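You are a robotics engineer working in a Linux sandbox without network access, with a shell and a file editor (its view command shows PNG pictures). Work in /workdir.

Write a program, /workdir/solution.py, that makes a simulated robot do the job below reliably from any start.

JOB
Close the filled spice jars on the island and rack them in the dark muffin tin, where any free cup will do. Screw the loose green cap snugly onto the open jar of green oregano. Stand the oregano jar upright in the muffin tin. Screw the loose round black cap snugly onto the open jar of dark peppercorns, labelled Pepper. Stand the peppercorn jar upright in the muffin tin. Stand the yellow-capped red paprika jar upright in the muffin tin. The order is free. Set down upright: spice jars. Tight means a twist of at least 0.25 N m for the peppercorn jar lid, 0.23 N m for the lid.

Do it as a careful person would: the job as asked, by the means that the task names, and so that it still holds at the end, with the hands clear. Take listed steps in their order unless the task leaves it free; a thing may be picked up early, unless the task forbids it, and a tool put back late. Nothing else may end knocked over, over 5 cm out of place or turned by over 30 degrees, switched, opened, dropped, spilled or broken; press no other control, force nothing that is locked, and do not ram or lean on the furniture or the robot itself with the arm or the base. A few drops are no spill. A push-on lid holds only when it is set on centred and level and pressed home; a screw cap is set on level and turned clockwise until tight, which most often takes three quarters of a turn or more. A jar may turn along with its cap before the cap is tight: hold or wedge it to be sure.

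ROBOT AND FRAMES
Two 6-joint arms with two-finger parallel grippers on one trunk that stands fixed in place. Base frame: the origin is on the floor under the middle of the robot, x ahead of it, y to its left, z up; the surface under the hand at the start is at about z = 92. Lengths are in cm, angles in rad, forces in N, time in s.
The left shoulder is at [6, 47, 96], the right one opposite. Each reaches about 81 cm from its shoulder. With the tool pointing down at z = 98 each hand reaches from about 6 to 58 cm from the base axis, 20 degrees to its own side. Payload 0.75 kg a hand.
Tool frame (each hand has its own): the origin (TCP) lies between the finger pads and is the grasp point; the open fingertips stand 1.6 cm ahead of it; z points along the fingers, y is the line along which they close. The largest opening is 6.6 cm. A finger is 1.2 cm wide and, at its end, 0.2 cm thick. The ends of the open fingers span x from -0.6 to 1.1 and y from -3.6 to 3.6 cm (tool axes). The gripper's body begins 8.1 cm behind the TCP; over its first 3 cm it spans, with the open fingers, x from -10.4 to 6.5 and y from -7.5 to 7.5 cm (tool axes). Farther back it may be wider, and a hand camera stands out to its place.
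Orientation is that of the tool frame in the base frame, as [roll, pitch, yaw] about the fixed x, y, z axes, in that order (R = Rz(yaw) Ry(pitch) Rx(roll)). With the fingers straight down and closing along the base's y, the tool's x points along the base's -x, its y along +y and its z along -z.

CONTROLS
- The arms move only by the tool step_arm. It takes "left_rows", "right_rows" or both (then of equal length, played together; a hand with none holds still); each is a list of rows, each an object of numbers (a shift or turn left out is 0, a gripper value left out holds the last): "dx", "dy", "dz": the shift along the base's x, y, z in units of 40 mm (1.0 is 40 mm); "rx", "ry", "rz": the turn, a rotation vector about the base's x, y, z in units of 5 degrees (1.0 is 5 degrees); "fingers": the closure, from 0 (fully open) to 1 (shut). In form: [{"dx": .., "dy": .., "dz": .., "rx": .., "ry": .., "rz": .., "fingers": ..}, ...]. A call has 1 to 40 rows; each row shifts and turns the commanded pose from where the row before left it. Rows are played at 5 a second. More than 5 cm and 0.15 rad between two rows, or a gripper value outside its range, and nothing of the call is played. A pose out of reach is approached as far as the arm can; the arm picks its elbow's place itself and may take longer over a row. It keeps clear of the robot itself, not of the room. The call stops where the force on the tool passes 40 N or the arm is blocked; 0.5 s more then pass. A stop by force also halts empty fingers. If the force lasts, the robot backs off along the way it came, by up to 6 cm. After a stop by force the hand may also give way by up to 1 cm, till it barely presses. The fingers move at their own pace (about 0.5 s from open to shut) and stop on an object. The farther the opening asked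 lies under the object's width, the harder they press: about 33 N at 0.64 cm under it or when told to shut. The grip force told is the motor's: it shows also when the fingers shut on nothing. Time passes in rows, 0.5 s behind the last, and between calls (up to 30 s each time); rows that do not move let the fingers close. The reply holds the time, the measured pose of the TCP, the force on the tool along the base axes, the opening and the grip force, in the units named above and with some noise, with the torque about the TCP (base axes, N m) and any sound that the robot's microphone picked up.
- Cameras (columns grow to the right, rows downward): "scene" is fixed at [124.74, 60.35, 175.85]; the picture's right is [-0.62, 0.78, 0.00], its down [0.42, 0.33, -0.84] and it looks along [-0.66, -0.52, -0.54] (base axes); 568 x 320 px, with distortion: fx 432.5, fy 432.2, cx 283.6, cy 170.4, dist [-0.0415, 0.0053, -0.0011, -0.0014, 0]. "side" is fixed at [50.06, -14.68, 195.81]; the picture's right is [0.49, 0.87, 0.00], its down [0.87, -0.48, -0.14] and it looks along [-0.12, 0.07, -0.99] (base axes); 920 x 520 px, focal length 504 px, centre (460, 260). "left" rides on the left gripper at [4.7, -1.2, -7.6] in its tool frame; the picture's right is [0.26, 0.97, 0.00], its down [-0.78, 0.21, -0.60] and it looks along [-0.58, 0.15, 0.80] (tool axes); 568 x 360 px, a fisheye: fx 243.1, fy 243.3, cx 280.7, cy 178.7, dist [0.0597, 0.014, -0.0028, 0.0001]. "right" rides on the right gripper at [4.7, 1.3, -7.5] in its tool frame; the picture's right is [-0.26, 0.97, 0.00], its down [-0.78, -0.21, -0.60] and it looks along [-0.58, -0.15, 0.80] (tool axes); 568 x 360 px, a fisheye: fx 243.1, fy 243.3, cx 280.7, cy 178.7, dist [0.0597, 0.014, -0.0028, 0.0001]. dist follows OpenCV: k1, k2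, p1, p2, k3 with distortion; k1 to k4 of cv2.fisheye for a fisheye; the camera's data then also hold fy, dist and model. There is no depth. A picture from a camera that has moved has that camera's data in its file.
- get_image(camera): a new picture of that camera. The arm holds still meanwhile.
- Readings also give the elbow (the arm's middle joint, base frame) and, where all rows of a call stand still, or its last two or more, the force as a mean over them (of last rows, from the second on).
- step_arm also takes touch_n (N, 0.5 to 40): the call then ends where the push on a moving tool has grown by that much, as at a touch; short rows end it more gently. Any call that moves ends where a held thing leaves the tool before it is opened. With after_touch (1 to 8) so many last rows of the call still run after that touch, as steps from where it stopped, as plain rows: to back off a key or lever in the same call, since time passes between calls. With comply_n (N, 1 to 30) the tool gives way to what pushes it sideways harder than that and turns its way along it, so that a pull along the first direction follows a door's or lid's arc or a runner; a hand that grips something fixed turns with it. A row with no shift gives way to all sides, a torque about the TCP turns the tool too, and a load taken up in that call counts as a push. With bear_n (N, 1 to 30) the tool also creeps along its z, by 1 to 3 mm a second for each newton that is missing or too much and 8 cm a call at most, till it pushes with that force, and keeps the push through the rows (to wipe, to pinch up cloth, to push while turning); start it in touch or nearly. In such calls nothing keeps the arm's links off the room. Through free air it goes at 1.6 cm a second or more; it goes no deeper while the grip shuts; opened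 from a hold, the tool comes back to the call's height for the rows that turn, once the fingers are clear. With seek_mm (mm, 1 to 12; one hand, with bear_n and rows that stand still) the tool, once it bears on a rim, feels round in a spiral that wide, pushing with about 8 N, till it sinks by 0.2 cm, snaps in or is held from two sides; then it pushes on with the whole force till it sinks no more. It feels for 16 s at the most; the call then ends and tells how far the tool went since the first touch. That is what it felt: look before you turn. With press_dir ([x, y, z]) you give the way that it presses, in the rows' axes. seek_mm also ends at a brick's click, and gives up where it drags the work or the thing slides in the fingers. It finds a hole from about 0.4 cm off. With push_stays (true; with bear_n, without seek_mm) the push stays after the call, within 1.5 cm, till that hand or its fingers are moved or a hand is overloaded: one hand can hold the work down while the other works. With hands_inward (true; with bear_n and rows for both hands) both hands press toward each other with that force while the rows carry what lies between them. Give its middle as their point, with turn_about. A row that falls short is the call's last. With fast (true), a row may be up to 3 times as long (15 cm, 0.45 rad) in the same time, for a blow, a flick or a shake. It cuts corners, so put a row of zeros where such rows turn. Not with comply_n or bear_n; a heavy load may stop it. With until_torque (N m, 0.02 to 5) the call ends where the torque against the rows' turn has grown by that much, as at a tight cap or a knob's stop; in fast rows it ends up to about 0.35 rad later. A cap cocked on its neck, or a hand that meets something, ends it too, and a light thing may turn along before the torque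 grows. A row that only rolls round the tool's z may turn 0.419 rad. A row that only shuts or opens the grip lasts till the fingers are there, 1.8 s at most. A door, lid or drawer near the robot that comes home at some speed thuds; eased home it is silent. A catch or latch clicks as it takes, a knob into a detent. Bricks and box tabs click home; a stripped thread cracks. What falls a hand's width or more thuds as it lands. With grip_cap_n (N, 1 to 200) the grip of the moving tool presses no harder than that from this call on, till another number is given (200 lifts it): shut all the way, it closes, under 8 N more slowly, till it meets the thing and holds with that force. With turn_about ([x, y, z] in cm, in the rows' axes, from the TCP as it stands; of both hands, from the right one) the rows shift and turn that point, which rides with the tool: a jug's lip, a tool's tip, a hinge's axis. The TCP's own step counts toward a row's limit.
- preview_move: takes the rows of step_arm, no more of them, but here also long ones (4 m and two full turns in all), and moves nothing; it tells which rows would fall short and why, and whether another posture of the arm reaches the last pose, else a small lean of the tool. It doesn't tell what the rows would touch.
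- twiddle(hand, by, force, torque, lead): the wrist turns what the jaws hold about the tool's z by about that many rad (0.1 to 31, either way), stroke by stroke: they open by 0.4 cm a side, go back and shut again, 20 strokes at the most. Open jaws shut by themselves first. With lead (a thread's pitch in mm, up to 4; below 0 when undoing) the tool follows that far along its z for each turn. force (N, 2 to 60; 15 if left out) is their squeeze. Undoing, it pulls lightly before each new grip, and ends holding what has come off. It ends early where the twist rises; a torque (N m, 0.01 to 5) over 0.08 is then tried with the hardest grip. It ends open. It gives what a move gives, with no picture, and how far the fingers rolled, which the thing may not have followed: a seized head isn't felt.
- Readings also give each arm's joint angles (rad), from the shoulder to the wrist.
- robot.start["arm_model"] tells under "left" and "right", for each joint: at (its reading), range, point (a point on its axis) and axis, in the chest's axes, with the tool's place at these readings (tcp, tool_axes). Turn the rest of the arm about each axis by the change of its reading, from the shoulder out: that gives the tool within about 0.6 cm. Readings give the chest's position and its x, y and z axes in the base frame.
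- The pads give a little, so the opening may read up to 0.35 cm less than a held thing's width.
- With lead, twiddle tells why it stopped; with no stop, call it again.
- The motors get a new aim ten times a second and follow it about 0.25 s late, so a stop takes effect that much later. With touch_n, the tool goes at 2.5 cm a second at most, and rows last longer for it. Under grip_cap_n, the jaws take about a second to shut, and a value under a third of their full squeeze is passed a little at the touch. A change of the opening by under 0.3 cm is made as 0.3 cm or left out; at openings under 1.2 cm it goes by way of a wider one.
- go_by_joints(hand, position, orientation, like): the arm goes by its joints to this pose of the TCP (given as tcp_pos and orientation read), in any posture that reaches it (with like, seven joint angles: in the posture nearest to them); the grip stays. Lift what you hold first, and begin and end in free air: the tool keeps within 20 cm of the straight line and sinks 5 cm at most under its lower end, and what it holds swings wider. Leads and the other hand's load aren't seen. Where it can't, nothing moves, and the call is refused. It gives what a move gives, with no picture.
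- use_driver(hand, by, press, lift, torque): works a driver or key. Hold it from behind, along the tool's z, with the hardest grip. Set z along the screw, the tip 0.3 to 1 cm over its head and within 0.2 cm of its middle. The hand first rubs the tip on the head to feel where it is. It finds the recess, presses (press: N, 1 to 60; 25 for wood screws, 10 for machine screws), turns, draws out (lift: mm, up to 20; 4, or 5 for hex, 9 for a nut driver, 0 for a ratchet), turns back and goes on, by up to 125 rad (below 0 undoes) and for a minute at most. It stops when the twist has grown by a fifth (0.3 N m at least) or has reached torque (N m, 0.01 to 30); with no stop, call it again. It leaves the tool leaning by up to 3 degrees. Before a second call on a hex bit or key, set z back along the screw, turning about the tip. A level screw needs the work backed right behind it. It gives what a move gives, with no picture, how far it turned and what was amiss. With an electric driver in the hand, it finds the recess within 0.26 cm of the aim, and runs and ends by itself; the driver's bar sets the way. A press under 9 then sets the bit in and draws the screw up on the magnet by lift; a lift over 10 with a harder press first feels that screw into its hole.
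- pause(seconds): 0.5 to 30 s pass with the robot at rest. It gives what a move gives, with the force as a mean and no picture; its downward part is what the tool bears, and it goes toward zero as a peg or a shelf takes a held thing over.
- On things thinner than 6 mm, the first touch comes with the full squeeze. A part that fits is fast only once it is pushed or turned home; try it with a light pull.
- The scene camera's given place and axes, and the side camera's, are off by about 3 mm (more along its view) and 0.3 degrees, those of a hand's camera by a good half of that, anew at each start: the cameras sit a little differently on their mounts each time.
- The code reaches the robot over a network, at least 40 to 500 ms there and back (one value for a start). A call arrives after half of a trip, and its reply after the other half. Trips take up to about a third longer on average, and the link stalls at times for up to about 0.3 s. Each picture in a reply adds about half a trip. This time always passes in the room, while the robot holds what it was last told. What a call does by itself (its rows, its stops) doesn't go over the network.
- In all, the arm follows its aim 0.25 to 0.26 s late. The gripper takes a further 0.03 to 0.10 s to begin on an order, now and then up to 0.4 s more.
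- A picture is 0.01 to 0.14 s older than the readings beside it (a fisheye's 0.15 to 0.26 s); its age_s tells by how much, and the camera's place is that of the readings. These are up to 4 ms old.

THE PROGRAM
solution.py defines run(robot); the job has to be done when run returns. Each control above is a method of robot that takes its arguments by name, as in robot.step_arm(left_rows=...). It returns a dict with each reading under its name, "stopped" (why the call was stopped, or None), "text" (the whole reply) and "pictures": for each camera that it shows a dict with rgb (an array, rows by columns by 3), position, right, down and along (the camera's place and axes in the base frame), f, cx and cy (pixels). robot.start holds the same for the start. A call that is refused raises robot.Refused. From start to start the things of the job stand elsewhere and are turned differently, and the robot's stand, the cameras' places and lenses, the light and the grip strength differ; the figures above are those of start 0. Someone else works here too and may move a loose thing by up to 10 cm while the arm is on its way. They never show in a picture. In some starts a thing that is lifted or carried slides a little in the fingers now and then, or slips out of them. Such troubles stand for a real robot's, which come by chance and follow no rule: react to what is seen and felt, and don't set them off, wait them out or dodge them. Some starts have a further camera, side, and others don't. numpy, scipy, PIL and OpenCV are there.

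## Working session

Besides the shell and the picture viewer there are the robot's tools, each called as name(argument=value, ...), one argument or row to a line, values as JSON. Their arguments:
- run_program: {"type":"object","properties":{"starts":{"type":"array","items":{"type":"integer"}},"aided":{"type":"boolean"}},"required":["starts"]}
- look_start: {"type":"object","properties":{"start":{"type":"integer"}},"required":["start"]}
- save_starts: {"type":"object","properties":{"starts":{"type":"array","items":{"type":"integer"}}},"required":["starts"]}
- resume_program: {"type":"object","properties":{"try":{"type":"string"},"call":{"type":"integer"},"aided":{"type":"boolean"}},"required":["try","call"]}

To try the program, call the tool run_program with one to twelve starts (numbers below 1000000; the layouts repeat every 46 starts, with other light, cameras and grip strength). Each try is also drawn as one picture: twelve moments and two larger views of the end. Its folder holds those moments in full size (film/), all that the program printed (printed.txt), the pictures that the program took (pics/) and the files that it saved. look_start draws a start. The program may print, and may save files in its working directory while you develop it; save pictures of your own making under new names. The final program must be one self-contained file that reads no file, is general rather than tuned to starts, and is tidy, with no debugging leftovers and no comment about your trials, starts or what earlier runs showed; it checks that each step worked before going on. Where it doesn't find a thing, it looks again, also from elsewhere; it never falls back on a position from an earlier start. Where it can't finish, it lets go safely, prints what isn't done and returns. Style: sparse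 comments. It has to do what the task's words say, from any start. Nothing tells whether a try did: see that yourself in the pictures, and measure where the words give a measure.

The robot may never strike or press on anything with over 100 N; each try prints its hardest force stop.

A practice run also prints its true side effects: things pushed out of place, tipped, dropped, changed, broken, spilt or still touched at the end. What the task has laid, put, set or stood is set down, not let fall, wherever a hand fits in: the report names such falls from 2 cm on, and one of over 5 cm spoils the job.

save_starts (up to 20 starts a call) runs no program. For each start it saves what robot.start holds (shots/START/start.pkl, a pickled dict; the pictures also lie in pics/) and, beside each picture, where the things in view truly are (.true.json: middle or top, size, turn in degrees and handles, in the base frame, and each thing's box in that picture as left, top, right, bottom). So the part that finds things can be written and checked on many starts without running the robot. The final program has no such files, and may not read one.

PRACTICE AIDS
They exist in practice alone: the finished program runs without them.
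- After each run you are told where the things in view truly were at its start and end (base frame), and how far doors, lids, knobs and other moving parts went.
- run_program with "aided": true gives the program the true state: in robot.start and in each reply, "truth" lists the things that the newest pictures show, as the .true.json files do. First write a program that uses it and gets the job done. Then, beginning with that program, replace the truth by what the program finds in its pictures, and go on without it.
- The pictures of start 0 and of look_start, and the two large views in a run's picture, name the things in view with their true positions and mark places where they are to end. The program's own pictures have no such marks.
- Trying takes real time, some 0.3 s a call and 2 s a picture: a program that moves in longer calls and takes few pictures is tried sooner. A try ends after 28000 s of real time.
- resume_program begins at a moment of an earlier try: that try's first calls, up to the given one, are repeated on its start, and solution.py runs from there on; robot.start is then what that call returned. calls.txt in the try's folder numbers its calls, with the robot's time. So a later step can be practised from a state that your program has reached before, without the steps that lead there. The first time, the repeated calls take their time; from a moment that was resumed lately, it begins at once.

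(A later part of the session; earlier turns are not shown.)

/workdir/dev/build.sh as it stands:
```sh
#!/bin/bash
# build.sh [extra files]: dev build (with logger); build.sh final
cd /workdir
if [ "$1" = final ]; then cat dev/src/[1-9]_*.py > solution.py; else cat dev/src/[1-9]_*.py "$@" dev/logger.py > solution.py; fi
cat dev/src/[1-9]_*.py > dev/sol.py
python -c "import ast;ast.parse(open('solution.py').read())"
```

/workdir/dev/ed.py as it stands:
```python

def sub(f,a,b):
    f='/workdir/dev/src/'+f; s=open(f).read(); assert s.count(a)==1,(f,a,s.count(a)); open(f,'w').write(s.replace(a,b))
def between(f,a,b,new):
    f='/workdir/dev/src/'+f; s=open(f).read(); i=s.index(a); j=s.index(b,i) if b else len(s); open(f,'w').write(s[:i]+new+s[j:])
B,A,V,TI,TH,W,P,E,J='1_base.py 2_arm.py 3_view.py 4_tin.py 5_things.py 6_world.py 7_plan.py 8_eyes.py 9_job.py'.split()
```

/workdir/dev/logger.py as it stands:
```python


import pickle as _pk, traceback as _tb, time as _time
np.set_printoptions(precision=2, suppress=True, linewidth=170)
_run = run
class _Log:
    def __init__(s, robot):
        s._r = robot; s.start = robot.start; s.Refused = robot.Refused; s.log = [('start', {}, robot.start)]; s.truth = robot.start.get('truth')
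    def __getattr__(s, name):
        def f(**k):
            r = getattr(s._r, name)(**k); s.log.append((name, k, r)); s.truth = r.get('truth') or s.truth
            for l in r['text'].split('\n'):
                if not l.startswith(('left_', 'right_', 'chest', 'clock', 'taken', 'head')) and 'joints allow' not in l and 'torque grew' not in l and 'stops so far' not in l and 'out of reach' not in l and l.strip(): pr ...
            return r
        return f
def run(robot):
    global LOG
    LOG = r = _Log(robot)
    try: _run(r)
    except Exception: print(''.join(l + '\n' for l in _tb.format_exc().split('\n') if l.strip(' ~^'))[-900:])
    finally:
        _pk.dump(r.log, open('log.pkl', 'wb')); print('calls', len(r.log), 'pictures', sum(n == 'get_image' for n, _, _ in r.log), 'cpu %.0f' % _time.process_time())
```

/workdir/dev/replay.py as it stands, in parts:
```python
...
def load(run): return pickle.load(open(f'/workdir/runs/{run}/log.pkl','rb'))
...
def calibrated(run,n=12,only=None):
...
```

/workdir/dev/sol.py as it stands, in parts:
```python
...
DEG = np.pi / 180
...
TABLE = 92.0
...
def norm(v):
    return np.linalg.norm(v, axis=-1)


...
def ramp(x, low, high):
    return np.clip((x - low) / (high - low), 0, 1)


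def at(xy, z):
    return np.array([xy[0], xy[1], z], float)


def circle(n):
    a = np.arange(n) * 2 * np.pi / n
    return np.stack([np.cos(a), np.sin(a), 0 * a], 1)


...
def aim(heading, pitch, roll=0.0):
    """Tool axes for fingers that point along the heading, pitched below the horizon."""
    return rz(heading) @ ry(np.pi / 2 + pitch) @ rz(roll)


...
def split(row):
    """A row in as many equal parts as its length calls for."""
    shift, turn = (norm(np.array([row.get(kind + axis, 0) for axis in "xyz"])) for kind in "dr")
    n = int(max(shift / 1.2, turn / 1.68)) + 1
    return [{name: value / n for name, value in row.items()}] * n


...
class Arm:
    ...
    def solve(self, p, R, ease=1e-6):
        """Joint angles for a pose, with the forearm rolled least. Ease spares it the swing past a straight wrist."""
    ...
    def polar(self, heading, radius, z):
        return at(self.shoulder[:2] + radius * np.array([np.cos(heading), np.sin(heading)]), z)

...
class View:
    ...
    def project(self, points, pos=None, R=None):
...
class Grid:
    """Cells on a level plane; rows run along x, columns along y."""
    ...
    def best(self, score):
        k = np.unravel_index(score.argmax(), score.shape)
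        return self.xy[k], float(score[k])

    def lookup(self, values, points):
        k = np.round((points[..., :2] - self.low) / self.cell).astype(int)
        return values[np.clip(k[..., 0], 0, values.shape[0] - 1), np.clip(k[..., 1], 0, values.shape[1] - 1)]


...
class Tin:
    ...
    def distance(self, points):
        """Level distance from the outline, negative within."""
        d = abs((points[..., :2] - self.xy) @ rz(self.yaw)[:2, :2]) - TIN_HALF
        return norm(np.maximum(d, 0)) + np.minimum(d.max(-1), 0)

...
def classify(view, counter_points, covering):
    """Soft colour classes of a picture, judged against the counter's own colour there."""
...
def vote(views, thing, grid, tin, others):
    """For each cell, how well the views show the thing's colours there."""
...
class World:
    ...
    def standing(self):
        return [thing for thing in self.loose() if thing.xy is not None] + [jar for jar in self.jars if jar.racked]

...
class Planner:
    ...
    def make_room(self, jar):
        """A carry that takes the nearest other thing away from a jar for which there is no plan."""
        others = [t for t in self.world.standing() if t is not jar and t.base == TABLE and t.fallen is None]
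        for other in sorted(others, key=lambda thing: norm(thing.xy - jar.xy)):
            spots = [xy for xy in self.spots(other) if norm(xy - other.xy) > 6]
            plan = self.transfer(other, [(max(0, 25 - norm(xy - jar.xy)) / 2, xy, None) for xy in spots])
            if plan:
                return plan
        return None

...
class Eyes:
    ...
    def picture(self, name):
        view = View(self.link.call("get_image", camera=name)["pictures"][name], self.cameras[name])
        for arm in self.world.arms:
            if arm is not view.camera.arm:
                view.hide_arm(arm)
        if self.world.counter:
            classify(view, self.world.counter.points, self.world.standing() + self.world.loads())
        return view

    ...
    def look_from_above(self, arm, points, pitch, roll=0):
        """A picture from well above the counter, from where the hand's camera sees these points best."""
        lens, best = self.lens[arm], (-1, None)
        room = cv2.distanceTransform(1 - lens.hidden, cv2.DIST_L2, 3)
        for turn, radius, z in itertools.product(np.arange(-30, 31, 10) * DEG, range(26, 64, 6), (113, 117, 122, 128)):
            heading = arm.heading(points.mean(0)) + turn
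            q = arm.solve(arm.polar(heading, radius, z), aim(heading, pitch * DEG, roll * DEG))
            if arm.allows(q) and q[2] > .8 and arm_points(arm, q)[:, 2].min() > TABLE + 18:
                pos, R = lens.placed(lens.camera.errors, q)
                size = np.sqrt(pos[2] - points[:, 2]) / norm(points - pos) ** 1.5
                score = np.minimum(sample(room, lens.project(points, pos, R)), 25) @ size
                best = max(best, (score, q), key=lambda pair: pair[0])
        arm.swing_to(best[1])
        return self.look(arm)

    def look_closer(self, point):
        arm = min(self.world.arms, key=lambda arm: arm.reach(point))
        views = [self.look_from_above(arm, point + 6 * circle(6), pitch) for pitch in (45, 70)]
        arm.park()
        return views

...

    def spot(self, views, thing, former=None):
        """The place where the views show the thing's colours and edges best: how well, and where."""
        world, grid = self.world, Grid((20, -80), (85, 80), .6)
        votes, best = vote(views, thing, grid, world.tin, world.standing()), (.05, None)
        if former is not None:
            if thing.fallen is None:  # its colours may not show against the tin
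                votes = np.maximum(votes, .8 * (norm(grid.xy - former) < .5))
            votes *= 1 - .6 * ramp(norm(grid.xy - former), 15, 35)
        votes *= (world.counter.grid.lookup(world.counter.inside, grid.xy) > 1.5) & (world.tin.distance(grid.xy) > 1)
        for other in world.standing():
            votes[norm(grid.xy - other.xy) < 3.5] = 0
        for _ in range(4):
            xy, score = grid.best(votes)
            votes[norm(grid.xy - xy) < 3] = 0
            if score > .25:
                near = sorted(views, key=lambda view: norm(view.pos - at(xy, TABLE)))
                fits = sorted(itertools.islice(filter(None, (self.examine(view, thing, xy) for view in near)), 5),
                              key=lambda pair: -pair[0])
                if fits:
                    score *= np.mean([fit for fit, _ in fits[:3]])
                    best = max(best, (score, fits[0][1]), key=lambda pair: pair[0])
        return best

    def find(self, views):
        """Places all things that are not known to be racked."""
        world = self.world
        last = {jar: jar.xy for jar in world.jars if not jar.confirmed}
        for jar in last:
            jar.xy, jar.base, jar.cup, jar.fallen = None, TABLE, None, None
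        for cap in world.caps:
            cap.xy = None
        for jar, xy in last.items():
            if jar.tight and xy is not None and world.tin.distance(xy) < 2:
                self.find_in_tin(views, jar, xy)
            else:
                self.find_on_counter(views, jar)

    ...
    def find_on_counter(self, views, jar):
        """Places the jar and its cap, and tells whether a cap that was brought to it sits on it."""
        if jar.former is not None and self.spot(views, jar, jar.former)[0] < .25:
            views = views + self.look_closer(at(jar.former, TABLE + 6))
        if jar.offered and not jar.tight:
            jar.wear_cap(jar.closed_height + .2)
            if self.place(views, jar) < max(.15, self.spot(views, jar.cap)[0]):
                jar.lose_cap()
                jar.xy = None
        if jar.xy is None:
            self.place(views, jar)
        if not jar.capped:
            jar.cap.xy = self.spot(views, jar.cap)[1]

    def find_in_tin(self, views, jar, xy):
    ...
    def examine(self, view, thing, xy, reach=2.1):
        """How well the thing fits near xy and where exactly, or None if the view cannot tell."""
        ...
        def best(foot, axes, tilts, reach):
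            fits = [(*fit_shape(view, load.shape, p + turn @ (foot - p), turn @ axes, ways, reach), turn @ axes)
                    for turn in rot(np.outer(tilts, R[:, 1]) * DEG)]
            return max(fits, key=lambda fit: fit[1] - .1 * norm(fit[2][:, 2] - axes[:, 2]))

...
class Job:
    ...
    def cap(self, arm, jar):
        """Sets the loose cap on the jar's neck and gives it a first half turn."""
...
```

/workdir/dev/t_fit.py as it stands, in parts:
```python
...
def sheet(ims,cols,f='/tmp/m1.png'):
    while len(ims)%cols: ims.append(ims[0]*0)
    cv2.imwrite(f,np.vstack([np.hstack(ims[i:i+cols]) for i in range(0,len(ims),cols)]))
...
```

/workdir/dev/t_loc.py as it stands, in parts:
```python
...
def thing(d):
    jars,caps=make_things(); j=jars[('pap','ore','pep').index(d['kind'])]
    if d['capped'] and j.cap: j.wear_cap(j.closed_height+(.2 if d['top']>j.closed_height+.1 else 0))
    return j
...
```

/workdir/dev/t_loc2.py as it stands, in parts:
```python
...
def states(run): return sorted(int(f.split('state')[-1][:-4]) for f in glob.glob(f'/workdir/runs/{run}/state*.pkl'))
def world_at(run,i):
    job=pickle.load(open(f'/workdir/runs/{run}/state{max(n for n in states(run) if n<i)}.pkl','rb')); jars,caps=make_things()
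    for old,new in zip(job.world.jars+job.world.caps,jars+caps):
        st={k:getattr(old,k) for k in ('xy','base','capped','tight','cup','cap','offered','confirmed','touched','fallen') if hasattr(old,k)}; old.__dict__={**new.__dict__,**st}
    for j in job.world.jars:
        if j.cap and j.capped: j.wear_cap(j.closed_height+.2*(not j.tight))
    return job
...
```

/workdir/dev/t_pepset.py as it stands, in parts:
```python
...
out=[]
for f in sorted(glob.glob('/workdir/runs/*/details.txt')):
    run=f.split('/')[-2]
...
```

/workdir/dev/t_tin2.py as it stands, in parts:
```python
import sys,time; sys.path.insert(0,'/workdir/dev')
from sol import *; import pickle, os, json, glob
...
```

run_program(
  starts=[267,268,269,270,271,272,273,274,275,276],
)

```text
start 267: the program ran to its end; ended at 771 s after 537 calls; force stops 0; side effects: none; picture: runs/043_start267/film.png
truly, at the start (base frame, cm): spice jar middle [37.5, 19.7, 97.0], turned -7.0 degrees; muffin tin middle [62.1, -0.4, 93.6], turned 17.0 degrees; peppercorn jar middle [35.1, 4.1, 98.1], turned -76.0 degrees; spice jar middle [45.2, -25.0, 97.0], turned 100.0 degrees; lid middle [32.6, 11.0, 92.9], turned -90.0 degrees; peppercorn jar lid middle [32.6, -3.0, 93.1], turned -90.0 degrees; lid middle [45.2, -25.0, 101.4], turned 100.0 degrees
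truly, at the end (base frame, cm): spice jar middle [48.2, 3.9, 97.4], turned -122.0 degrees; muffin tin middle [62.1, -0.4, 93.6], turned 17.0 degrees; peppercorn jar middle [53.1, -11.9, 98.5], turned 156.0 degrees; spice jar middle [50.7, -3.9, 97.4], turned 115.0 degrees; grill dial middle [65.7, -51.3, 97.3], turned to 0.0 degrees (shut 0.0, open 230.0)
truly, parts that move: grill dial turns from 0 (shut) to 230 (open) degrees: 0 at the start, 0 to 0 on the way, 0 at the end; left island drawer slides from 0 (shut) to 370 (open) mm: 0 at the start, 0 to 0 on the way, 0 at the end; middle island drawer slides from 0 (shut) to 370 (open) mm: 0 at the start, 0 to 0 on the way, 0 at the end
MOVED tin [-5. -8.] #50 papR26=0 !#72 Setback: the muffin tin is not where it was.
#103 papR60=1 #181 Clore S MOVED pep [-2. -9.] #209 Clpep !#212 Setback: the peppercorn jar is not where it was.
#231 pepR60>40,-14 MOVED ore [-3. -1.] #281 Tlore replan #285 Tlore MOVED ore [4. 6.] #338 oreL60=2 replan #342 oreL60=2 #402 Crpep S #431 Trpep #478 pepR60=0 All three jars are closed and racked.
calls 538 pictures 175 cpu 61

start 268: the program ran to its end; ended at 767 s after 518 calls; force stops 0; side effects: none; picture: runs/043_start268/film.png
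truly, at the start (base frame, cm): spice jar middle [39.7, 31.3, 97.0], turned 109.0 degrees; muffin tin middle [65.5, 10.4, 93.6], turned 98.0 degrees; peppercorn jar middle [43.5, 7.8, 98.1], turned 61.0 degrees; spice jar middle [44.8, -10.9, 97.0], turned -41.0 degrees; lid middle [35.0, 20.0, 92.9], turned -90.0 degrees; peppercorn jar lid middle [35.0, 6.0, 93.1], turned -90.0 degrees; grill dial middle [60.7, -51.3, 97.3], turned to 0.0 degrees (shut 0.0, open 230.0); lid middle [44.8, -10.9, 101.4], turned -41.0 degrees; left island drawer middle [46.4, 21.0, 77.6], slid to 0.0 (shut 0.0, open 37.0); middle island drawer middle [46.4, -33.0, 77.6], slid to 0.0 (shut 0.0, open 37.0)
truly, at the end (base frame, cm): spice jar middle [56.7, 13.4, 97.4], turned 6.0 degrees; muffin tin middle [65.5, 10.4, 93.6], turned 98.0 degrees; peppercorn jar middle [55.6, 21.2, 98.5], turned -8.0 degrees; spice jar middle [58.7, -2.7, 97.4], turned -44.0 degrees
truly, parts that move: grill dial turns from 0 (shut) to 230 (open) degrees: 0 at the start, 0 to 0 on the way, 0 at the end; left island drawer slides from 0 (shut) to 370 (open) mm: 0 at the start, 0 to 0 on the way, 0 at the end; middle island drawer slides from 0 (shut) to 370 (open) mm: 0 at the start, 0 to 0 on the way, 0 at the end
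MOVED pap [-1.  5.] #50 papR26=2 replan #54 papR26=2 MOVED gre [5. 6.] #114 Clore replan #118 Clore S #146 oreL60>32,24 MOVED ore [2. 6.] #179 Tlore replan #183 Tlore MOVED tin [ 3. -3.] #236 oreL60=11 !#261 Setback: the muffin tin is not where it was.
#291 oreL60=8 #354 pepL60>40,14 #383 Clpep S #413 Tlpep #458 pepL60=11 All three jars are closed and racked.
calls 519 pictures 162 cpu 54

start 269: the program ran to its end; ended at 1809 s after 1436 calls; force stops 0; side effects: none; picture: runs/043_start269/film.png
truly, at the start (base frame, cm): spice jar middle [48.6, -19.6, 97.0], turned -117.0 degrees; muffin tin middle [68.3, -15.6, 93.6], turned 86.0 degrees; peppercorn jar middle [50.7, -43.6, 98.1], turned -125.0 degrees; spice jar middle [44.9, -56.9, 97.0], turned -52.0 degrees; peppercorn jar lid middle [35.0, -32.3, 93.1], turned -90.0 degrees; lid middle [44.9, -56.9, 101.4], turned -52.0 degrees; lid middle [35.0, -18.3, 92.9], turned -90.0 degrees; middle island drawer middle [46.4, -53.0, 77.6], slid to 0.0 (shut 0.0, open 37.0)
truly, at the end (base frame, cm): spice jar middle [59.3, -27.0, 97.4], turned 156.0 degrees; muffin tin middle [68.3, -15.6, 93.6], turned 86.0 degrees; peppercorn jar middle [50.7, -43.6, 98.1], turned -125.0 degrees; spice jar middle [60.8, -3.1, 97.4], turned 4.0 degrees; peppercorn jar lid middle [33.2, -42.1, 93.1], turned -170.0 degrees; grill dial middle [60.7, -71.3, 97.3], turned to 0.0 degrees (shut 0.0, open 230.0); middle island drawer middle [46.4, -53.0, 77.6], slid to 0.0 (shut 0.0, open 37.0)
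truly, parts that move: middle island drawer slides from 0 (shut) to 370 (open) mm: 0 at the start, 0 to 0 on the way, 0 at the end; grill dial turns from 0 (shut) to 230 (open) degrees: 0 at the start, 0 to 0 on the way, 0 at the end; left island drawer slides from 0 (shut) to 370 (open) mm: 0 at the start, 0 to 0 on the way, 0 at the end
MOVED pap [ 3. -2.] #60 papR36=11 replan #64 papR36=11 MOVED bla [-5.  4.] #161 Crpep replan #165 Crpep !#181 Setback: the peppercorn jar is not where it was.
MOVED ore [-1.  3.] #243 oreR60>36,-10 replan #247 oreR60>36,-10 #298 Crore S MOVED ore [ 6. -0.] #326 Trore replan #330 Trore #374 oreR26=2 #436 blaR90>45,-24 #468 blaR90>39,-24 #493 blaR90>33,-24 #522 blaR90>39,-24 #545 blaR90>39,-18 #572 blaR90>39,-24 #606 blaR90>39,-30 #633 blaR90>39,-36 #658 blaR90>39,-30 #681 blaR90>33,-30 #706 blaR90>39,-30 #729 blaR90>33,-30 #755 blaR90>33,-36 #781 blaR90>33,-30 #804 blaR90>39,-30 #826 blaR90>33,-30 #853 blaR90>33,-36 #877 blaR90>33,-30 #901 blaR90>33,-36 #923 blaR90>39,-36 #945 blaR90>39,-30 #968 blaR90>33,-30 #998 blaR90>33,-36 #1022 blaR90>33,-42 #1050 blaR90>33,-36 #1074 blaR90>33,-42 #1097 blaR90>33,-48 #1119 blaR90>33,-42 #1143 blaR90>33,-48 #1169 blaR90>33,-42 #1194 blaR90>33,-48 #1217 blaR90>33,-42 #1240 blaR90>33,-48 #1265 blaR90>33,-54 #1288 blaR90>33,-60 #1315 blaR90>33,-54 #1338 blaR90>33,-48 #1365 blaR90>33,-42 #1389 blaR90>33,-48 #1414 blaR90>33,-42 Not done: the black cap is not tight on the peppercorn jar; the peppercorn jar is not seen standing in the tin.
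calls 1437 pictures 393 cpu 213

start 270: the program ran to its end; ended at 762 s after 503 calls; force stops 0; side effects: none; picture: runs/043_start270/film.png
truly, at the start (base frame, cm): spice jar middle [35.6, 24.0, 97.0], turned 94.0 degrees; muffin tin middle [66.0, 9.7, 93.6], turned -101.0 degrees; peppercorn jar middle [34.3, -7.8, 98.1], turned 17.0 degrees; spice jar middle [49.9, -21.4, 97.0], turned 60.0 degrees; peppercorn jar lid middle [35.0, 2.0, 93.1], turned -90.0 degrees; lid middle [35.0, 16.0, 92.9], turned -90.0 degrees; lid middle [49.9, -21.4, 101.4], turned 60.0 degrees; middle island drawer middle [46.4, -23.0, 77.6], slid to 0.0 (shut 0.0, open 37.0)
truly, at the end (base frame, cm): spice jar middle [58.5, 15.3, 97.4], turned 26.0 degrees; muffin tin middle [65.9, 9.7, 93.6], turned -101.0 degrees; peppercorn jar middle [59.9, 23.1, 98.5], turned -59.0 degrees; spice jar middle [55.7, -0.4, 97.4], turned 73.0 degrees; grill dial middle [60.7, -41.3, 97.3], turned to 0.0 degrees (shut 0.0, open 230.0)
truly, parts that move: middle island drawer slides from 0 (shut) to 370 (open) mm: 0 at the start, 0 to 0 on the way, 0 at the end; grill dial turns from 0 (shut) to 230 (open) degrees: 0 at the start, 0 to 0 on the way, 0 at the end; left island drawer slides from 0 (shut) to 370 (open) mm: 0 at the start, 0 to 0 on the way, 0 at the end
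#50 papR36=2 #111 Clore S MOVED ore [6. 4.] #140 Tlore replan #144 Tlore MOVED tin [-6.  7.] #206 oreL26=5 ~0.4 !#244 Setback: the muffin tin is not where it was.
#274 oreL26=8 MOVED bla [-4. -5.] #329 blaL78>32,0 replan #333 blaL66>32,0 MOVED pep [1. 9.] #358 Crpep S #393 Trpep #436 pepL60=11 ~1.7 All three jars are closed and racked.
calls 504 pictures 151 cpu 52

start 271: the program ran to its end; ended at 914 s after 543 calls; force stops 0; side effects: none; picture: runs/043_start271/film.png
truly, at the start (base frame, cm): spice jar middle [42.0, 26.1, 97.0], turned 45.0 degrees; muffin tin middle [71.5, 17.5, 93.6], turned -82.0 degrees; peppercorn jar middle [39.2, -2.5, 98.1], turned -104.0 degrees; spice jar middle [42.7, -13.0, 97.0], turned -59.0 degrees; lid middle [40.0, 19.3, 92.9], turned -90.0 degrees; peppercorn jar lid middle [40.0, 5.3, 93.1], turned -90.0 degrees; lid middle [42.7, -13.0, 101.4], turned -59.0 degrees; grill dial middle [65.7, -46.3, 97.3], turned to 0.0 degrees (shut 0.0, open 230.0); left island drawer middle [51.4, 26.0, 77.6], slid to 0.0 (shut 0.0, open 37.0)
truly, at the end (base frame, cm): spice jar middle [62.8, 20.4, 97.4], turned -39.0 degrees; muffin tin middle [71.5, 17.5, 93.6], turned -82.0 degrees; peppercorn jar middle [61.6, 28.3, 98.6], turned 165.0 degrees; spice jar middle [63.9, 12.4, 97.4], turned -61.0 degrees; grill dial middle [65.7, -46.3, 97.3], turned to 0.0 degrees (shut 0.0, open 230.0)
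truly, parts that move: grill dial turns from 0 (shut) to 230 (open) degrees: 0 at the start, 0 to 0 on the way, 0 at the end; left island drawer slides from 0 (shut) to 370 (open) mm: 0 at the start, 0 to 0 on the way, 0 at the end; middle island drawer slides from 0 (shut) to 370 (open) mm: 0 at the start, 0 to 0 on the way, 0 at the end
MOVED pap [-7. -4.] #50 papR48>52,-2 !#53 Setback: the paprika jar is not where it was.
#78 papR60>36,-14 MOVED pap [-4.  3.] #106 papR60>36,-10 replan #110 papL36=5 MOVED ore [6. 1.] #186 Clore !#189 Setback: the oregano jar is not where it was.
#208 Clore S MOVED ore [-4.  7.] #237 oreL60>38,22 replan #241 oreL60>38,22 #266 Tlore #315 oreL36=8 #373 pepL60>38,12 #404 Clpep S #433 Tlpep #479 pepL60=11 All three jars are closed and racked.
calls 544 pictures 164 cpu 62

start 272: the program ran to its end; ended at 814 s after 504 calls; force stops 0; side effects: none; picture: runs/043_start272/film.png
truly, at the start (base frame, cm): spice jar middle [30.7, 13.8, 97.0], turned -106.0 degrees; muffin tin middle [68.3, 12.0, 93.6], turned -88.0 degrees; peppercorn jar middle [42.9, 11.4, 98.1], turned -59.0 degrees; spice jar middle [43.0, -14.6, 97.0], turned -76.0 degrees; lid middle [32.0, 21.0, 92.9], turned -90.0 degrees; peppercorn jar lid middle [32.0, 7.0, 93.1], turned -90.0 degrees; grill dial middle [60.7, -41.3, 97.3], turned to 0.0 degrees (shut 0.0, open 230.0); lid middle [43.0, -14.6, 101.4], turned -76.0 degrees; left island drawer middle [46.4, 31.0, 77.6], slid to 0.0 (shut 0.0, open 37.0)
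truly, at the end (base frame, cm): spice jar middle [60.4, -0.5, 97.4], turned 126.0 degrees; muffin tin middle [68.3, 12.0, 93.6], turned -88.0 degrees; peppercorn jar middle [60.2, 7.7, 98.5], turned -150.0 degrees; spice jar middle [59.6, 23.6, 97.4], turned -41.0 degrees; grill dial middle [60.7, -41.3, 97.3], turned to 0.0 degrees (shut 0.0, open 230.0)
truly, parts that move: grill dial turns from 0 (shut) to 230 (open) degrees: 0 at the start, 0 to 0 on the way, 0 at the end; left island drawer slides from 0 (shut) to 370 (open) mm: 0 at the start, 0 to 0 on the way, 0 at the end; middle island drawer slides from 0 (shut) to 370 (open) mm: 0 at the start, 0 to 0 on the way, 0 at the end
#50 papL26=11 #132 Clore S MOVED ore [-0. -8.] #162 Tlore replan #166 Tlore #214 oreR26=2 ~0.7 MOVED pep [4. 4.] #283 pepL60>40,14 replan #287 pepL60>40,14 MOVED pep [5. 1.] #316 Clpep !#319 Setback: the peppercorn jar is not where it was.
#344 Clpep S MOVED pep [ 5. -7.] #374 Tlpep !#377 Setback: the peppercorn jar is not where it was.
#393 Tlpep #442 pepL36=5 All three jars are closed and racked.
calls 505 pictures 156 cpu 51

start 273: the program ran to its end; ended at 1021 s after 610 calls; force stops 0; side effects: none; picture: runs/043_start273/film.png
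truly, at the start (base frame, cm): spice jar middle [44.0, 11.1, 97.0], turned 69.0 degrees; muffin tin middle [70.5, 10.3, 93.6], turned -87.0 degrees; peppercorn jar middle [48.5, -6.6, 98.1], turned 56.0 degrees; spice jar middle [44.1, -19.7, 97.0], turned 172.0 degrees; lid middle [44.1, -19.7, 101.4], turned 172.0 degrees; peppercorn jar lid middle [40.0, 3.0, 93.1], turned -90.0 degrees; lid middle [40.0, 17.0, 92.9], turned -90.0 degrees
truly, at the end (base frame, cm): spice jar middle [61.5, 21.9, 97.4], turned -16.0 degrees; muffin tin middle [70.4, 10.3, 93.6], turned -87.0 degrees; peppercorn jar middle [62.7, -2.1, 98.5], turned -57.0 degrees; spice jar middle [61.8, 13.8, 97.4], turned -141.0 degrees; grill dial middle [65.7, -56.3, 97.3], turned to 0.0 degrees (shut 0.0, open 230.0)
truly, parts that move: grill dial turns from 0 (shut) to 230 (open) degrees: 0 at the start, 0 to 0 on the way, 0 at the end; left island drawer slides from 0 (shut) to 370 (open) mm: 0 at the start, 0 to 0 on the way, 0 at the end; middle island drawer slides from 0 (shut) to 370 (open) mm: 0 at the start, 0 to 0 on the way, 0 at the end
MOVED pap [ 5. -3.] #50 papR60>36,-10 replan #54 papR60>36,-10 #85 papL48=8 MOVED ore [6. 0.] #145 Clore !#148 Setback: the oregano jar is not where it was.
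#173 oreL60>36,10 #202 Clore S MOVED ore [-6. -7.] #230 Tlore replan #234 Tlore MOVED tin [-4. -0.] #282 oreL48=11 !#319 Setback: the muffin tin is not where it was.
#343 oreL60=11 #405 pepR48>36,10 #451 Clpep s S #491 Tlpep #547 pepR26=2 ~0.4 All three jars are closed and racked.
calls 611 pictures 185 cpu 80

start 274: the program ran to its end; ended at 992 s after 629 calls; force stops 0; side effects: none; picture: runs/043_start274/film.png
truly, at the start (base frame, cm): spice jar middle [43.5, 27.2, 97.0], turned 54.0 degrees; muffin tin middle [67.0, 9.9, 93.6], turned -90.0 degrees; peppercorn jar middle [49.2, 8.0, 98.1], turned 142.0 degrees; spice jar middle [55.2, -18.6, 97.0], turned 51.0 degrees; lid middle [40.0, 15.9, 92.9], turned -90.0 degrees; peppercorn jar lid middle [40.0, 1.9, 93.1], turned -90.0 degrees; lid middle [55.2, -18.6, 101.4], turned 51.0 degrees; grill dial middle [65.7, -51.3, 97.3], turned to 0.0 degrees (shut 0.0, open 230.0); left island drawer middle [51.4, 21.0, 77.6], slid to 0.0 (shut 0.0, open 37.0)
truly, at the end (base frame, cm): spice jar middle [58.7, 22.0, 97.4], turned -53.0 degrees; muffin tin middle [67.0, 9.9, 93.6], turned -90.0 degrees; peppercorn jar middle [58.7, 5.9, 98.6], turned 23.0 degrees; spice jar middle [58.8, -2.0, 97.4], turned 63.0 degrees; grill dial middle [65.7, -51.3, 97.3], turned to 0.0 degrees (shut 0.0, open 230.0)
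truly, parts that move: grill dial turns from 0 (shut) to 230 (open) degrees: 0 at the start, 0 to 0 on the way, 0 at the end; left island drawer slides from 0 (shut) to 370 (open) mm: 0 at the start, 0 to 0 on the way, 0 at the end; middle island drawer slides from 0 (shut) to 370 (open) mm: 0 at the start, 0 to 0 on the way, 0 at the end
MOVED tin [-2. -4.] #50 papR26=2 !#73 Setback: the muffin tin is not where it was.
#103 papR26=2 #161 Clore S #189 oreL60>38,22 ~2.0 #215 oreL60>38,22 #244 Tlore MOVED tin [-3. -0.] #299 oreL60=11 !#322 Setback: the muffin tin is not where it was.
#346 oreL60=11 MOVED pep [7. 1.] #405 pepR48>36,10 !#408 Setback: the peppercorn jar is not where it was.
#430 pepL60>42,16 #474 Clpep S #503 Tlpep #547 pepL48=5 !#603 Setback: the peppercorn jar cannot be made out in its cup.
All three jars are closed and racked.
calls 630 pictures 198 cpu 65

start 275: the program ran to its end; ended at 936 s after 529 calls; force stops 0; side effects: none; picture: runs/043_start275/film.png
truly, at the start (base frame, cm): spice jar middle [49.4, 25.4, 97.0], turned 26.0 degrees; muffin tin middle [70.0, 15.0, 93.6], turned -90.0 degrees; peppercorn jar middle [50.8, 5.6, 98.1], turned -35.0 degrees; spice jar middle [46.7, -8.9, 97.0], turned 70.0 degrees; lid middle [43.0, 21.0, 92.9], turned -90.0 degrees; peppercorn jar lid middle [43.0, 7.0, 93.1], turned -90.0 degrees; lid middle [46.7, -8.9, 101.4], turned 70.0 degrees; grill dial middle [60.7, -41.3, 97.3], turned to 0.0 degrees (shut 0.0, open 230.0); left island drawer middle [46.4, 31.0, 77.6], slid to 0.0 (shut 0.0, open 37.0)
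truly, at the end (base frame, cm): spice jar middle [61.6, 19.0, 97.4], turned -48.0 degrees; muffin tin middle [70.0, 15.0, 93.6], turned -90.0 degrees; peppercorn jar middle [61.7, 27.0, 98.5], turned -119.0 degrees; spice jar middle [61.7, 11.2, 97.4], turned 51.0 degrees; grill dial middle [60.7, -41.3, 97.3], turned to 0.0 degrees (shut 0.0, open 230.0)
truly, parts that move: grill dial turns from 0 (shut) to 230 (open) degrees: 0 at the start, 0 to 0 on the way, 0 at the end; left island drawer slides from 0 (shut) to 370 (open) mm: 0 at the start, 0 to 0 on the way, 0 at the end; middle island drawer slides from 0 (shut) to 370 (open) mm: 0 at the start, 0 to 0 on the way, 0 at the end
MOVED pap [-5. -8.] #50 papR48>40,-2 !#53 Setback: the paprika jar is not where it was.
#78 papL36=5 ~0.5 MOVED ore [0. 9.] #149 oreL60>36,10 replan #153 Clore S #184 oreL60>42,20 #218 Tlore MOVED ore [-1. -8.] #265 oreL36=8 !#268 Setback: the oregano jar is not where it was.
#284 oreL36=8 MOVED pep [6. 7.] #342 pepL60>36,10 replan #346 pepL60>42,16 #389 Clpep S #419 Tlpep #467 pepL60=11 All three jars are closed and racked.
calls 530 pictures 165 cpu 63

start 276: the program ran to its end; ended at 795 s after 505 calls; force stops 0; side effects: none; picture: runs/043_start276/film.png
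truly, at the start (base frame, cm): spice jar middle [40.9, 16.2, 97.0], turned 44.0 degrees; muffin tin middle [63.3, 3.1, 93.6], turned -97.0 degrees; peppercorn jar middle [38.6, -15.5, 98.1], turned 143.0 degrees; spice jar middle [37.6, -23.7, 97.0], turned 14.0 degrees; lid middle [37.6, -23.7, 101.4], turned 14.0 degrees; lid middle [35.0, 5.0, 92.9], turned -90.0 degrees; peppercorn jar lid middle [35.0, -9.0, 93.1], turned -90.0 degrees; left island drawer middle [46.4, 21.0, 77.6], slid to 0.0 (shut 0.0, open 37.0)
truly, at the end (base frame, cm): spice jar middle [55.9, 8.0, 97.4], turned -57.0 degrees; muffin tin middle [63.6, 2.9, 93.6], turned -99.0 degrees; peppercorn jar middle [57.1, 16.0, 98.5], turned 84.0 degrees; spice jar middle [53.6, -7.8, 97.4], turned 17.0 degrees
truly, parts that move: left island drawer slides from 0 (shut) to 370 (open) mm: 0 at the start, 0 to 0 on the way, 0 at the end; grill dial turns from 0 (shut) to 230 (open) degrees: 0 at the start, 0 to 0 on the way, 0 at the end; middle island drawer slides from 0 (shut) to 370 (open) mm: 0 at the start, 0 to 0 on the way, 0 at the end
MOVED tin [-7.  4.] #50 papR36=1 !#75 Setback: the muffin tin is not where it was.
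#106 papR60=2 #167 Clore S MOVED ore [ 6. -3.] #202 Tlore replan #206 Tlore #255 oreL60=8 MOVED bla [ 5. -4.] #315 Crpep replan #319 Crpep S MOVED pep [-7.  6.] #351 pepR60>42,-20 replan #355 Trpep #400 pepR60>32,-10 #430 pepL60=11 ~0.7 ~0.6 ~0.6 ~0.5 All three jars are closed and racked.
calls 506 pictures 157 cpu 59
```

```bash
cd /workdir && dev/build.sh final && cmp solution.py dev/final_v10.py && awk '{n=substr($1,2)+0} n>=160 && n<=470' runs/043_start269/details.txt | grep -v " load \| tin " | cut -c1-120; ls runs/043_start269/state*.pkl | sed 's/.*state//;s/.pkl//' | sort -n | head -14 | tr '\n' ' '
```

```text
#160 stands pap True 0.73 [0.72 0.63] None
#164 loc bla d23 shift 6.48 err None 
#168 loc bla d23 shift 0.09 err None 
#171 loc bla d14 shift 0.02 err None 
#174 loc bla d12 shift 0.09 err None 
#176 grasp bla 3.7
#243 spot ore 0.28 [ 48.87 -19.2 ]
#243 place ore 0.28 [ 48.87 -19.2 ] None
#243 spot gre 0.62 [ 35.   -18.04]
#243 spot pep 0.09 [84.51 12.24]
#243 place pep 0.09 [84.51 12.24] None
#243 spot bla 0.63 [ 39.94 -27.72]
#246 loc ore d22 shift 2.98 err None 
#250 loc ore d23 shift 0.10 err None 
#253 loc ore d17 shift 0.19 err None 
#256 loc ore d13 shift 0.11 err None 
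#259 grasp ore 4.22
#301 loc gre d23 shift 0.04 err None 
#304 loc gre d14 shift 0.12 err None 
#307 loc gre d12 shift 0.03 err None 
#309 grasp gre 3.78
#321 seat ore True 0 None
#329 loc ore d25 shift 5.76 err None 
#333 loc ore d23 shift 0.18 err None 
#336 loc ore d17 shift 0.10 err None 
#339 loc ore d13 shift 0.00 err None 
#342 grasp ore 3.91
#354 grasp gre 3.8
#361 grasp gre 3.82
#366 snug 0.53 ['69:0.06', '128:-0.54', '128:-0.09', '128:0.40', '131:0.53', '132:0.53']
#377 loc ore d23 shift 0.28 err None 
#381 loc ore d17 shift 0.00 err None 
#385 loc ore d13 shift 0.02 err None 
#388 grasp ore 4.09
#435 stands ore True 0.68 [1.01 0.55] None
#439 loc bla d23 shift 0.38 err None 
#442 loc bla d14 shift 0.11 err None 
#445 loc bla d12 shift 0.05 err None 
#454 grasp bla 3.7
60 64 161 165 243 247 298 326 330 374 436 468 493 522 
```

View /workdir/runs/043_start269/film.png

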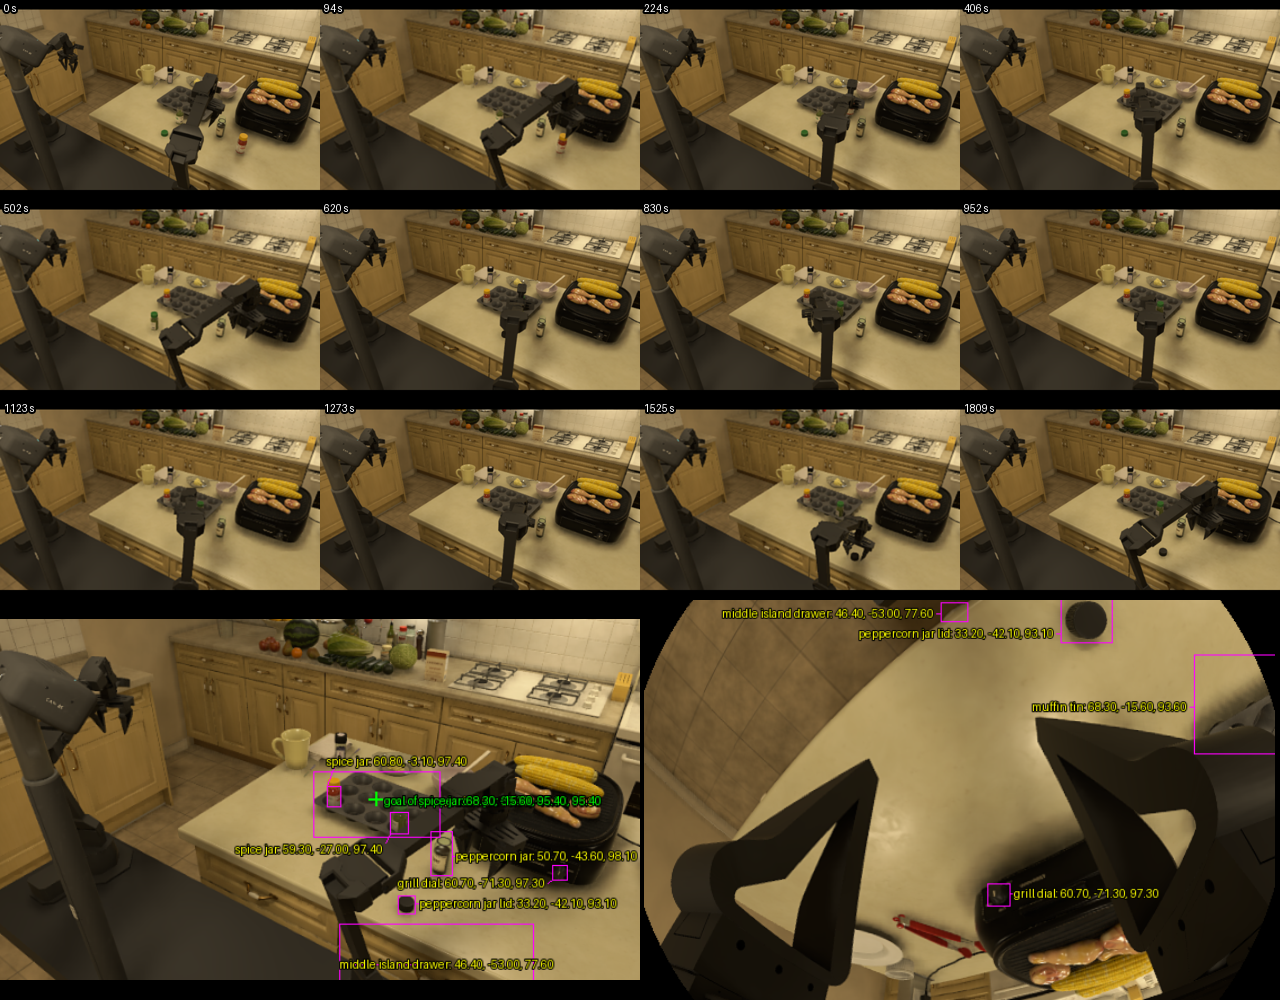

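```bash
cd /workdir/dev && head -12 ../runs/043_start269/details.txt | cut -c1-100; cat > /tmp/t32.py <<'EOF'
import sys; sys.path.insert(0,'/workdir/dev')
from t_loc2 import *
run='043_start269'; true=np.array([50.7,-43.6])
L=load(run); P=[k for k,l in enumerate(L) if l[0]=='get_image' and k<=243]; del L
L,tin,arms,cams,V=calibrated(run,only=set(P)); ims=[]
for name,pics,st in (('survey',[k for k in P if k<=60],61),('search',P[-7:],244)):
    job=world_at(run,st); W=job.world; E=job.eyes; jar=W.jars[2]; print(name,pics,jar.xy,W.tin.xy,'gap',W.tin.distance(true),'inside',W.counter.grid.lookup(W.counter.inside,true)); jar.xy=None; W.caps[1].xy=None
    views=[V[k] for k in pics]
    for v in views: classify(v,W.counter.points,W.standing())
    grid=Grid((20,-80),(85,80),.6); votes=vote(views,jar,grid,W.tin,W.standing())
    print(' vote near',votes[norm(grid.xy-true)<2].max(),grid.best(votes),E.spot(views,jar),E.spot(views,jar,true))
    for k,v in zip(pics,views):
        e=E.examine(v,jar,true); vv=vote([v],jar,grid,W.tin,W.standing())[norm(grid.xy-true)<1.5].max()
        if e or vv: print('   ',k,v.name,'%.2f'%vv,e)
job=world_at(run,166); print('at 165',job.world.jars[2].xy)
for k in [p for p in P if 176<p<=181][-1:]+P[-7:]:
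    v=V[k]; im=v.rgb[...,::-1].copy(); x,y=v.project(at(true,98)); cv2.circle(im,(int(x),int(y)),22,(0,0,255),1); cv2.putText(im,str(k),(4,20),0,.7,(0,0,255),2); ims.append(cv2.resize(im,(426,270)))
sheet(ims,4)
EOF
rm -f /tmp/m1.png; (ulimit -v 2800000; timeout 300 python /tmp/t32.py)
```

```text
#45 tin 11 0.0
#45 tin 11 0.0
#46 tin 1 0.3
#60 spot pap 0.41 [ 45.14 -57.22]
#60 place pap 0.41 [ 45.14 -57.22] None
#60 spot ore 0.29 [ 48.65 -19.38]
#60 place ore 0.29 [ 48.65 -19.38] None
#60 spot gre 0.63 [ 35.2  -18.02]
#60 spot pep 0.16 [ 30.99 -25.36]
#60 place pep 0.16 [ 30.99 -25.36] None
#60 spot bla 0.63 [ 35.3  -32.04]
#63 loc pap d26 shift 3.49 err None 
survey [3, 6, 7, 11, 12, 16, 19, 22, 25, 28, 32, 35, 38, 41, 44, 46, 49, 52, 56, 59] [ 30.99 -25.36] [ 68.42 -15.49] gap 12.026369706917988 inside 28.284271247461902
 vote near 0.44837866438539564 (array([ 20.6, -26. ]), 0.5654705309764552) (np.float64(0.14743946468407115), array([ 50.26, -43.65])) (np.float64(0.26422236394937965), array([ 50.26, -43.65]))
    12 scene 0.70 (0.40972158120475793, array([ 50.25, -43.63]))
    19 left 0.15 (0.16271239331092335, array([ 50.79, -43.57]))
    22 left 0.61 (0.25822409368874977, array([ 50.96, -43.6 ]))
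    41 right 0.80 (0.3203838679453709, array([ 50.52, -43.27]))
    52 left 0.12 (0.12532427225368548, array([ 51.09, -43.4 ]))
search [223, 226, 229, 232, 236, 239, 242] [84.51 12.24] [ 68.48 -15.47] gap 12.024128512936738 inside 28.284271247461902
 vote near 0.28549636968810943 (array([ 35.6, -30.2]), 0.4544036471566489) (np.float64(0.08701177504290998), array([84.52, 12.27])) (np.float64(0.10099562671305627), array([ 51.29, -43.74]))
    229 left 0.21 (0.13547916709046953, array([ 51.07, -43.46]))
    232 left 0.09 (0.10279438110847221, array([ 49.94, -44.08]))
    236 right 0.56 None
at 165 [ 30.99 -25.36]
```

View /tmp/m1.png

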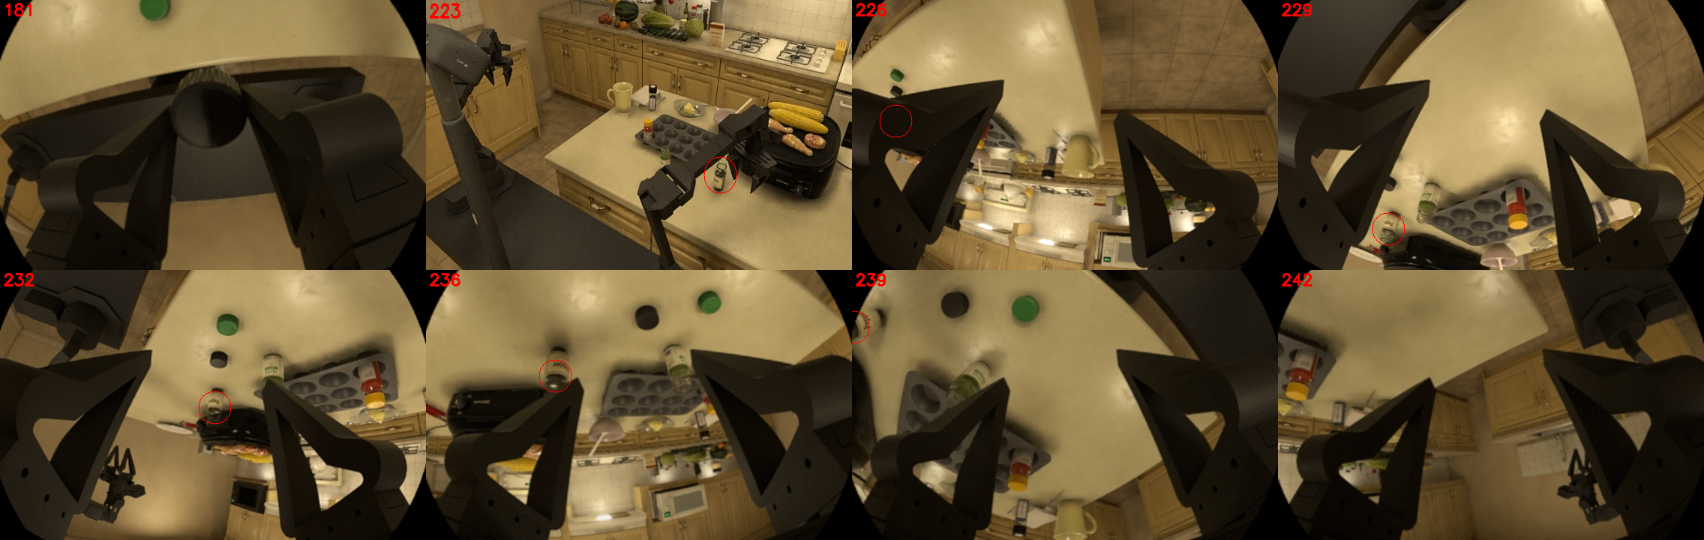

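```bash
cd /workdir/dev && python - <<'EOF'
import sys; sys.path.insert(0,'/workdir/dev')
from ed import *
between(E,'    def spot(self, views, thing, former=None):','    def find(self, views):','''    def candidates(self, views, thing, former):
        """Places where the views show the thing's colours and edges, as how well and where, the best first."""
        world, grid = self.world, Grid((20, -80), (78, 80), .6)
        votes, found = vote(views, thing, grid, world.tin, world.standing()), []
        if former is not None:
            if thing.fallen is None:  # its colours may not show against the tin
                votes = np.maximum(votes, .8 * (norm(grid.xy - former) < .5))
            votes *= 1 - .6 * ramp(norm(grid.xy - former), 15, 35)
        votes *= (world.counter.grid.lookup(world.counter.inside, grid.xy) > 1.5) & (world.tin.distance(grid.xy) > 1)
        for other in world.standing():
            votes[norm(grid.xy - other.xy) < 3.5] = 0
        for _ in range(4):
            xy, score = grid.best(votes)
            votes[norm(grid.xy - xy) < 3] = 0
            if score > .2:
                near = sorted(views, key=lambda view: norm(view.pos - at(xy, TABLE)))
                fits = sorted(itertools.islice(filter(None, (self.examine(view, thing, xy) for view in near)), 5),
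                              key=lambda pair: -pair[0])
                found.append((score * np.mean([fit for fit, _ in fits[:3]]), fits[0][1]) if fits else (0, xy))
        return sorted(found, key=lambda pair: -pair[0])

    def spot(self, views, thing, former=None):
        return max([(.08, None), *self.candidates(views, thing, former)], key=lambda pair: pair[0])

    def look_for(self, views, jar):
        """The views, with close ones of the likeliest places added for as long as none shows the jar well."""
        visited = []
        for _ in range(3):
            found = self.candidates(views, jar, jar.former)
            places = [jar.former, *(xy for _, xy in found)]
            places = [xy for xy in places if xy is not None and all(norm(xy - other) > 6 for other in visited)]
            if not places or found and found[0][0] > .22:
                break
            visited.append(places[0])
            views = views + self.look_closer(at(places[0], TABLE + 6))
        return views

''')
sub(E,'''        if jar.former is not None and self.spot(views, jar, jar.former)[0] < .25:
            views = views + self.look_closer(at(jar.former, TABLE + 6))
''','''        if not (jar.capped or jar.offered):
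            score, xy = self.spot(views, jar.cap)
            jar.cap.xy = xy if score > .4 else None  # so that it is not taken for the jar
        views = self.look_for(views, jar)
''')
sub(E,'''        if not jar.capped:
            jar.cap.xy = self.spot(views, jar.cap)[1]
''','''        if not jar.capped and jar.cap.xy is None:
            jar.cap.xy = self.spot(views, jar.cap)[1]
''')
sub(E,'''        lens, best = self.lens[arm], (-1, None)
''','''        lens, counter, best = self.lens[arm], self.world.counter, (-1, None)
''')
sub(E,'''            q = arm.solve(arm.polar(heading, radius, z), aim(heading, pitch * DEG, roll * DEG))
''','''            p = arm.polar(heading, radius, z)
            if radius > 44 and counter and counter.grid.lookup(counter.room, p) < 8:  # something tall may stand there
                continue
            q = arm.solve(p, aim(heading, pitch * DEG, roll * DEG))
''')
sub(P,'''        others = [t for t in self.world.standing() if t is not jar and t.base == TABLE and t.fallen is None]
''','''        others = [t for t in self.world.standing() if t.base == TABLE and t.fallen is None and 0 < norm(t.xy - jar.xy) < 18]
''')
sub(P,'''        others = [t for t in self.world.standing() if t.base == TABLE and t.fallen is None and 0 < norm(t.xy - jar.xy) < 18]
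''','''        others = [t for t in self.world.standing()
                  if t is not jar and t.base == TABLE and t.fallen is None and norm(t.xy - jar.xy) < 18]
''')
sub(P,"A carry that takes the nearest other thing away from a jar for which there is no plan.","A carry that takes a neighbour away from a jar for which there is no plan.")
EOF
cat src/[1-9]_*.py > sol.py; awk 'length>120' src/*.py; cat > /tmp/t33.py <<'EOF'
import sys; sys.path.insert(0,'/workdir/dev')
from t_loc2 import *
import gc
n=0; part=int(sys.argv[1])
for f in sorted(glob.glob('/workdir/runs/*/details.txt'),reverse=True)[part::2]:
    run=f.split('/')[-2]
    if run[:3] not in ('038','039','040','041','043'): continue
    S=states(run); L,tin,arms,cams,V=calibrated(run,only=set(range(S[0]+1))); del L
    job=world_at(run,S[0]+1); W=job.world; E=job.eyes; views=[v for i,v in V.items() if i<=S[0]]; things=W.jars+W.caps; old=[t.xy for t in things]
    for v in views: classify(v,W.counter.points,[])
    looks=[]; E.look_closer=lambda p: looks.append(np.round(p[:2])) or []
    for t in things: t.former=None
    E.find(views); d=[99 if t.xy is None else norm(t.xy-o) for t,o in zip(things,old)]; n+=1
    if max(d)>1.3 or looks: print(run,np.array(d),looks[:1],W.jars[2].xy,flush=True)
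    del V,views; gc.collect()
print(n)
EOF
(ulimit -v 2800000; time timeout 200 python /tmp/t33.py 0; timeout 200 python /tmp/t33.py 1)
```

```text
041_start242 [0.09 0.05 0.02 0.09 0.32] [array([44.,  4.])] [44.1   4.45]
040_start242 [0.14 0.05 0.05 0.1  0.12] [array([44.,  5.])] [44.14  4.58]
039_start239 [0.04 0.09 0.07 0.   0.04] [array([44., -7.])] [43.87 -6.67]
26
043_start269 [ 0.79  0.07 26.57  0.13  0.14] [array([ 50., -44.])] [ 50.26 -43.65]
038_start223 [0.75 0.11 0.   0.02 0.17] [array([ 48., -19.])] [ 50.52 -43.47]
26
real	1m50.033s
user	1m47.994s
sys	0m1.994s
```

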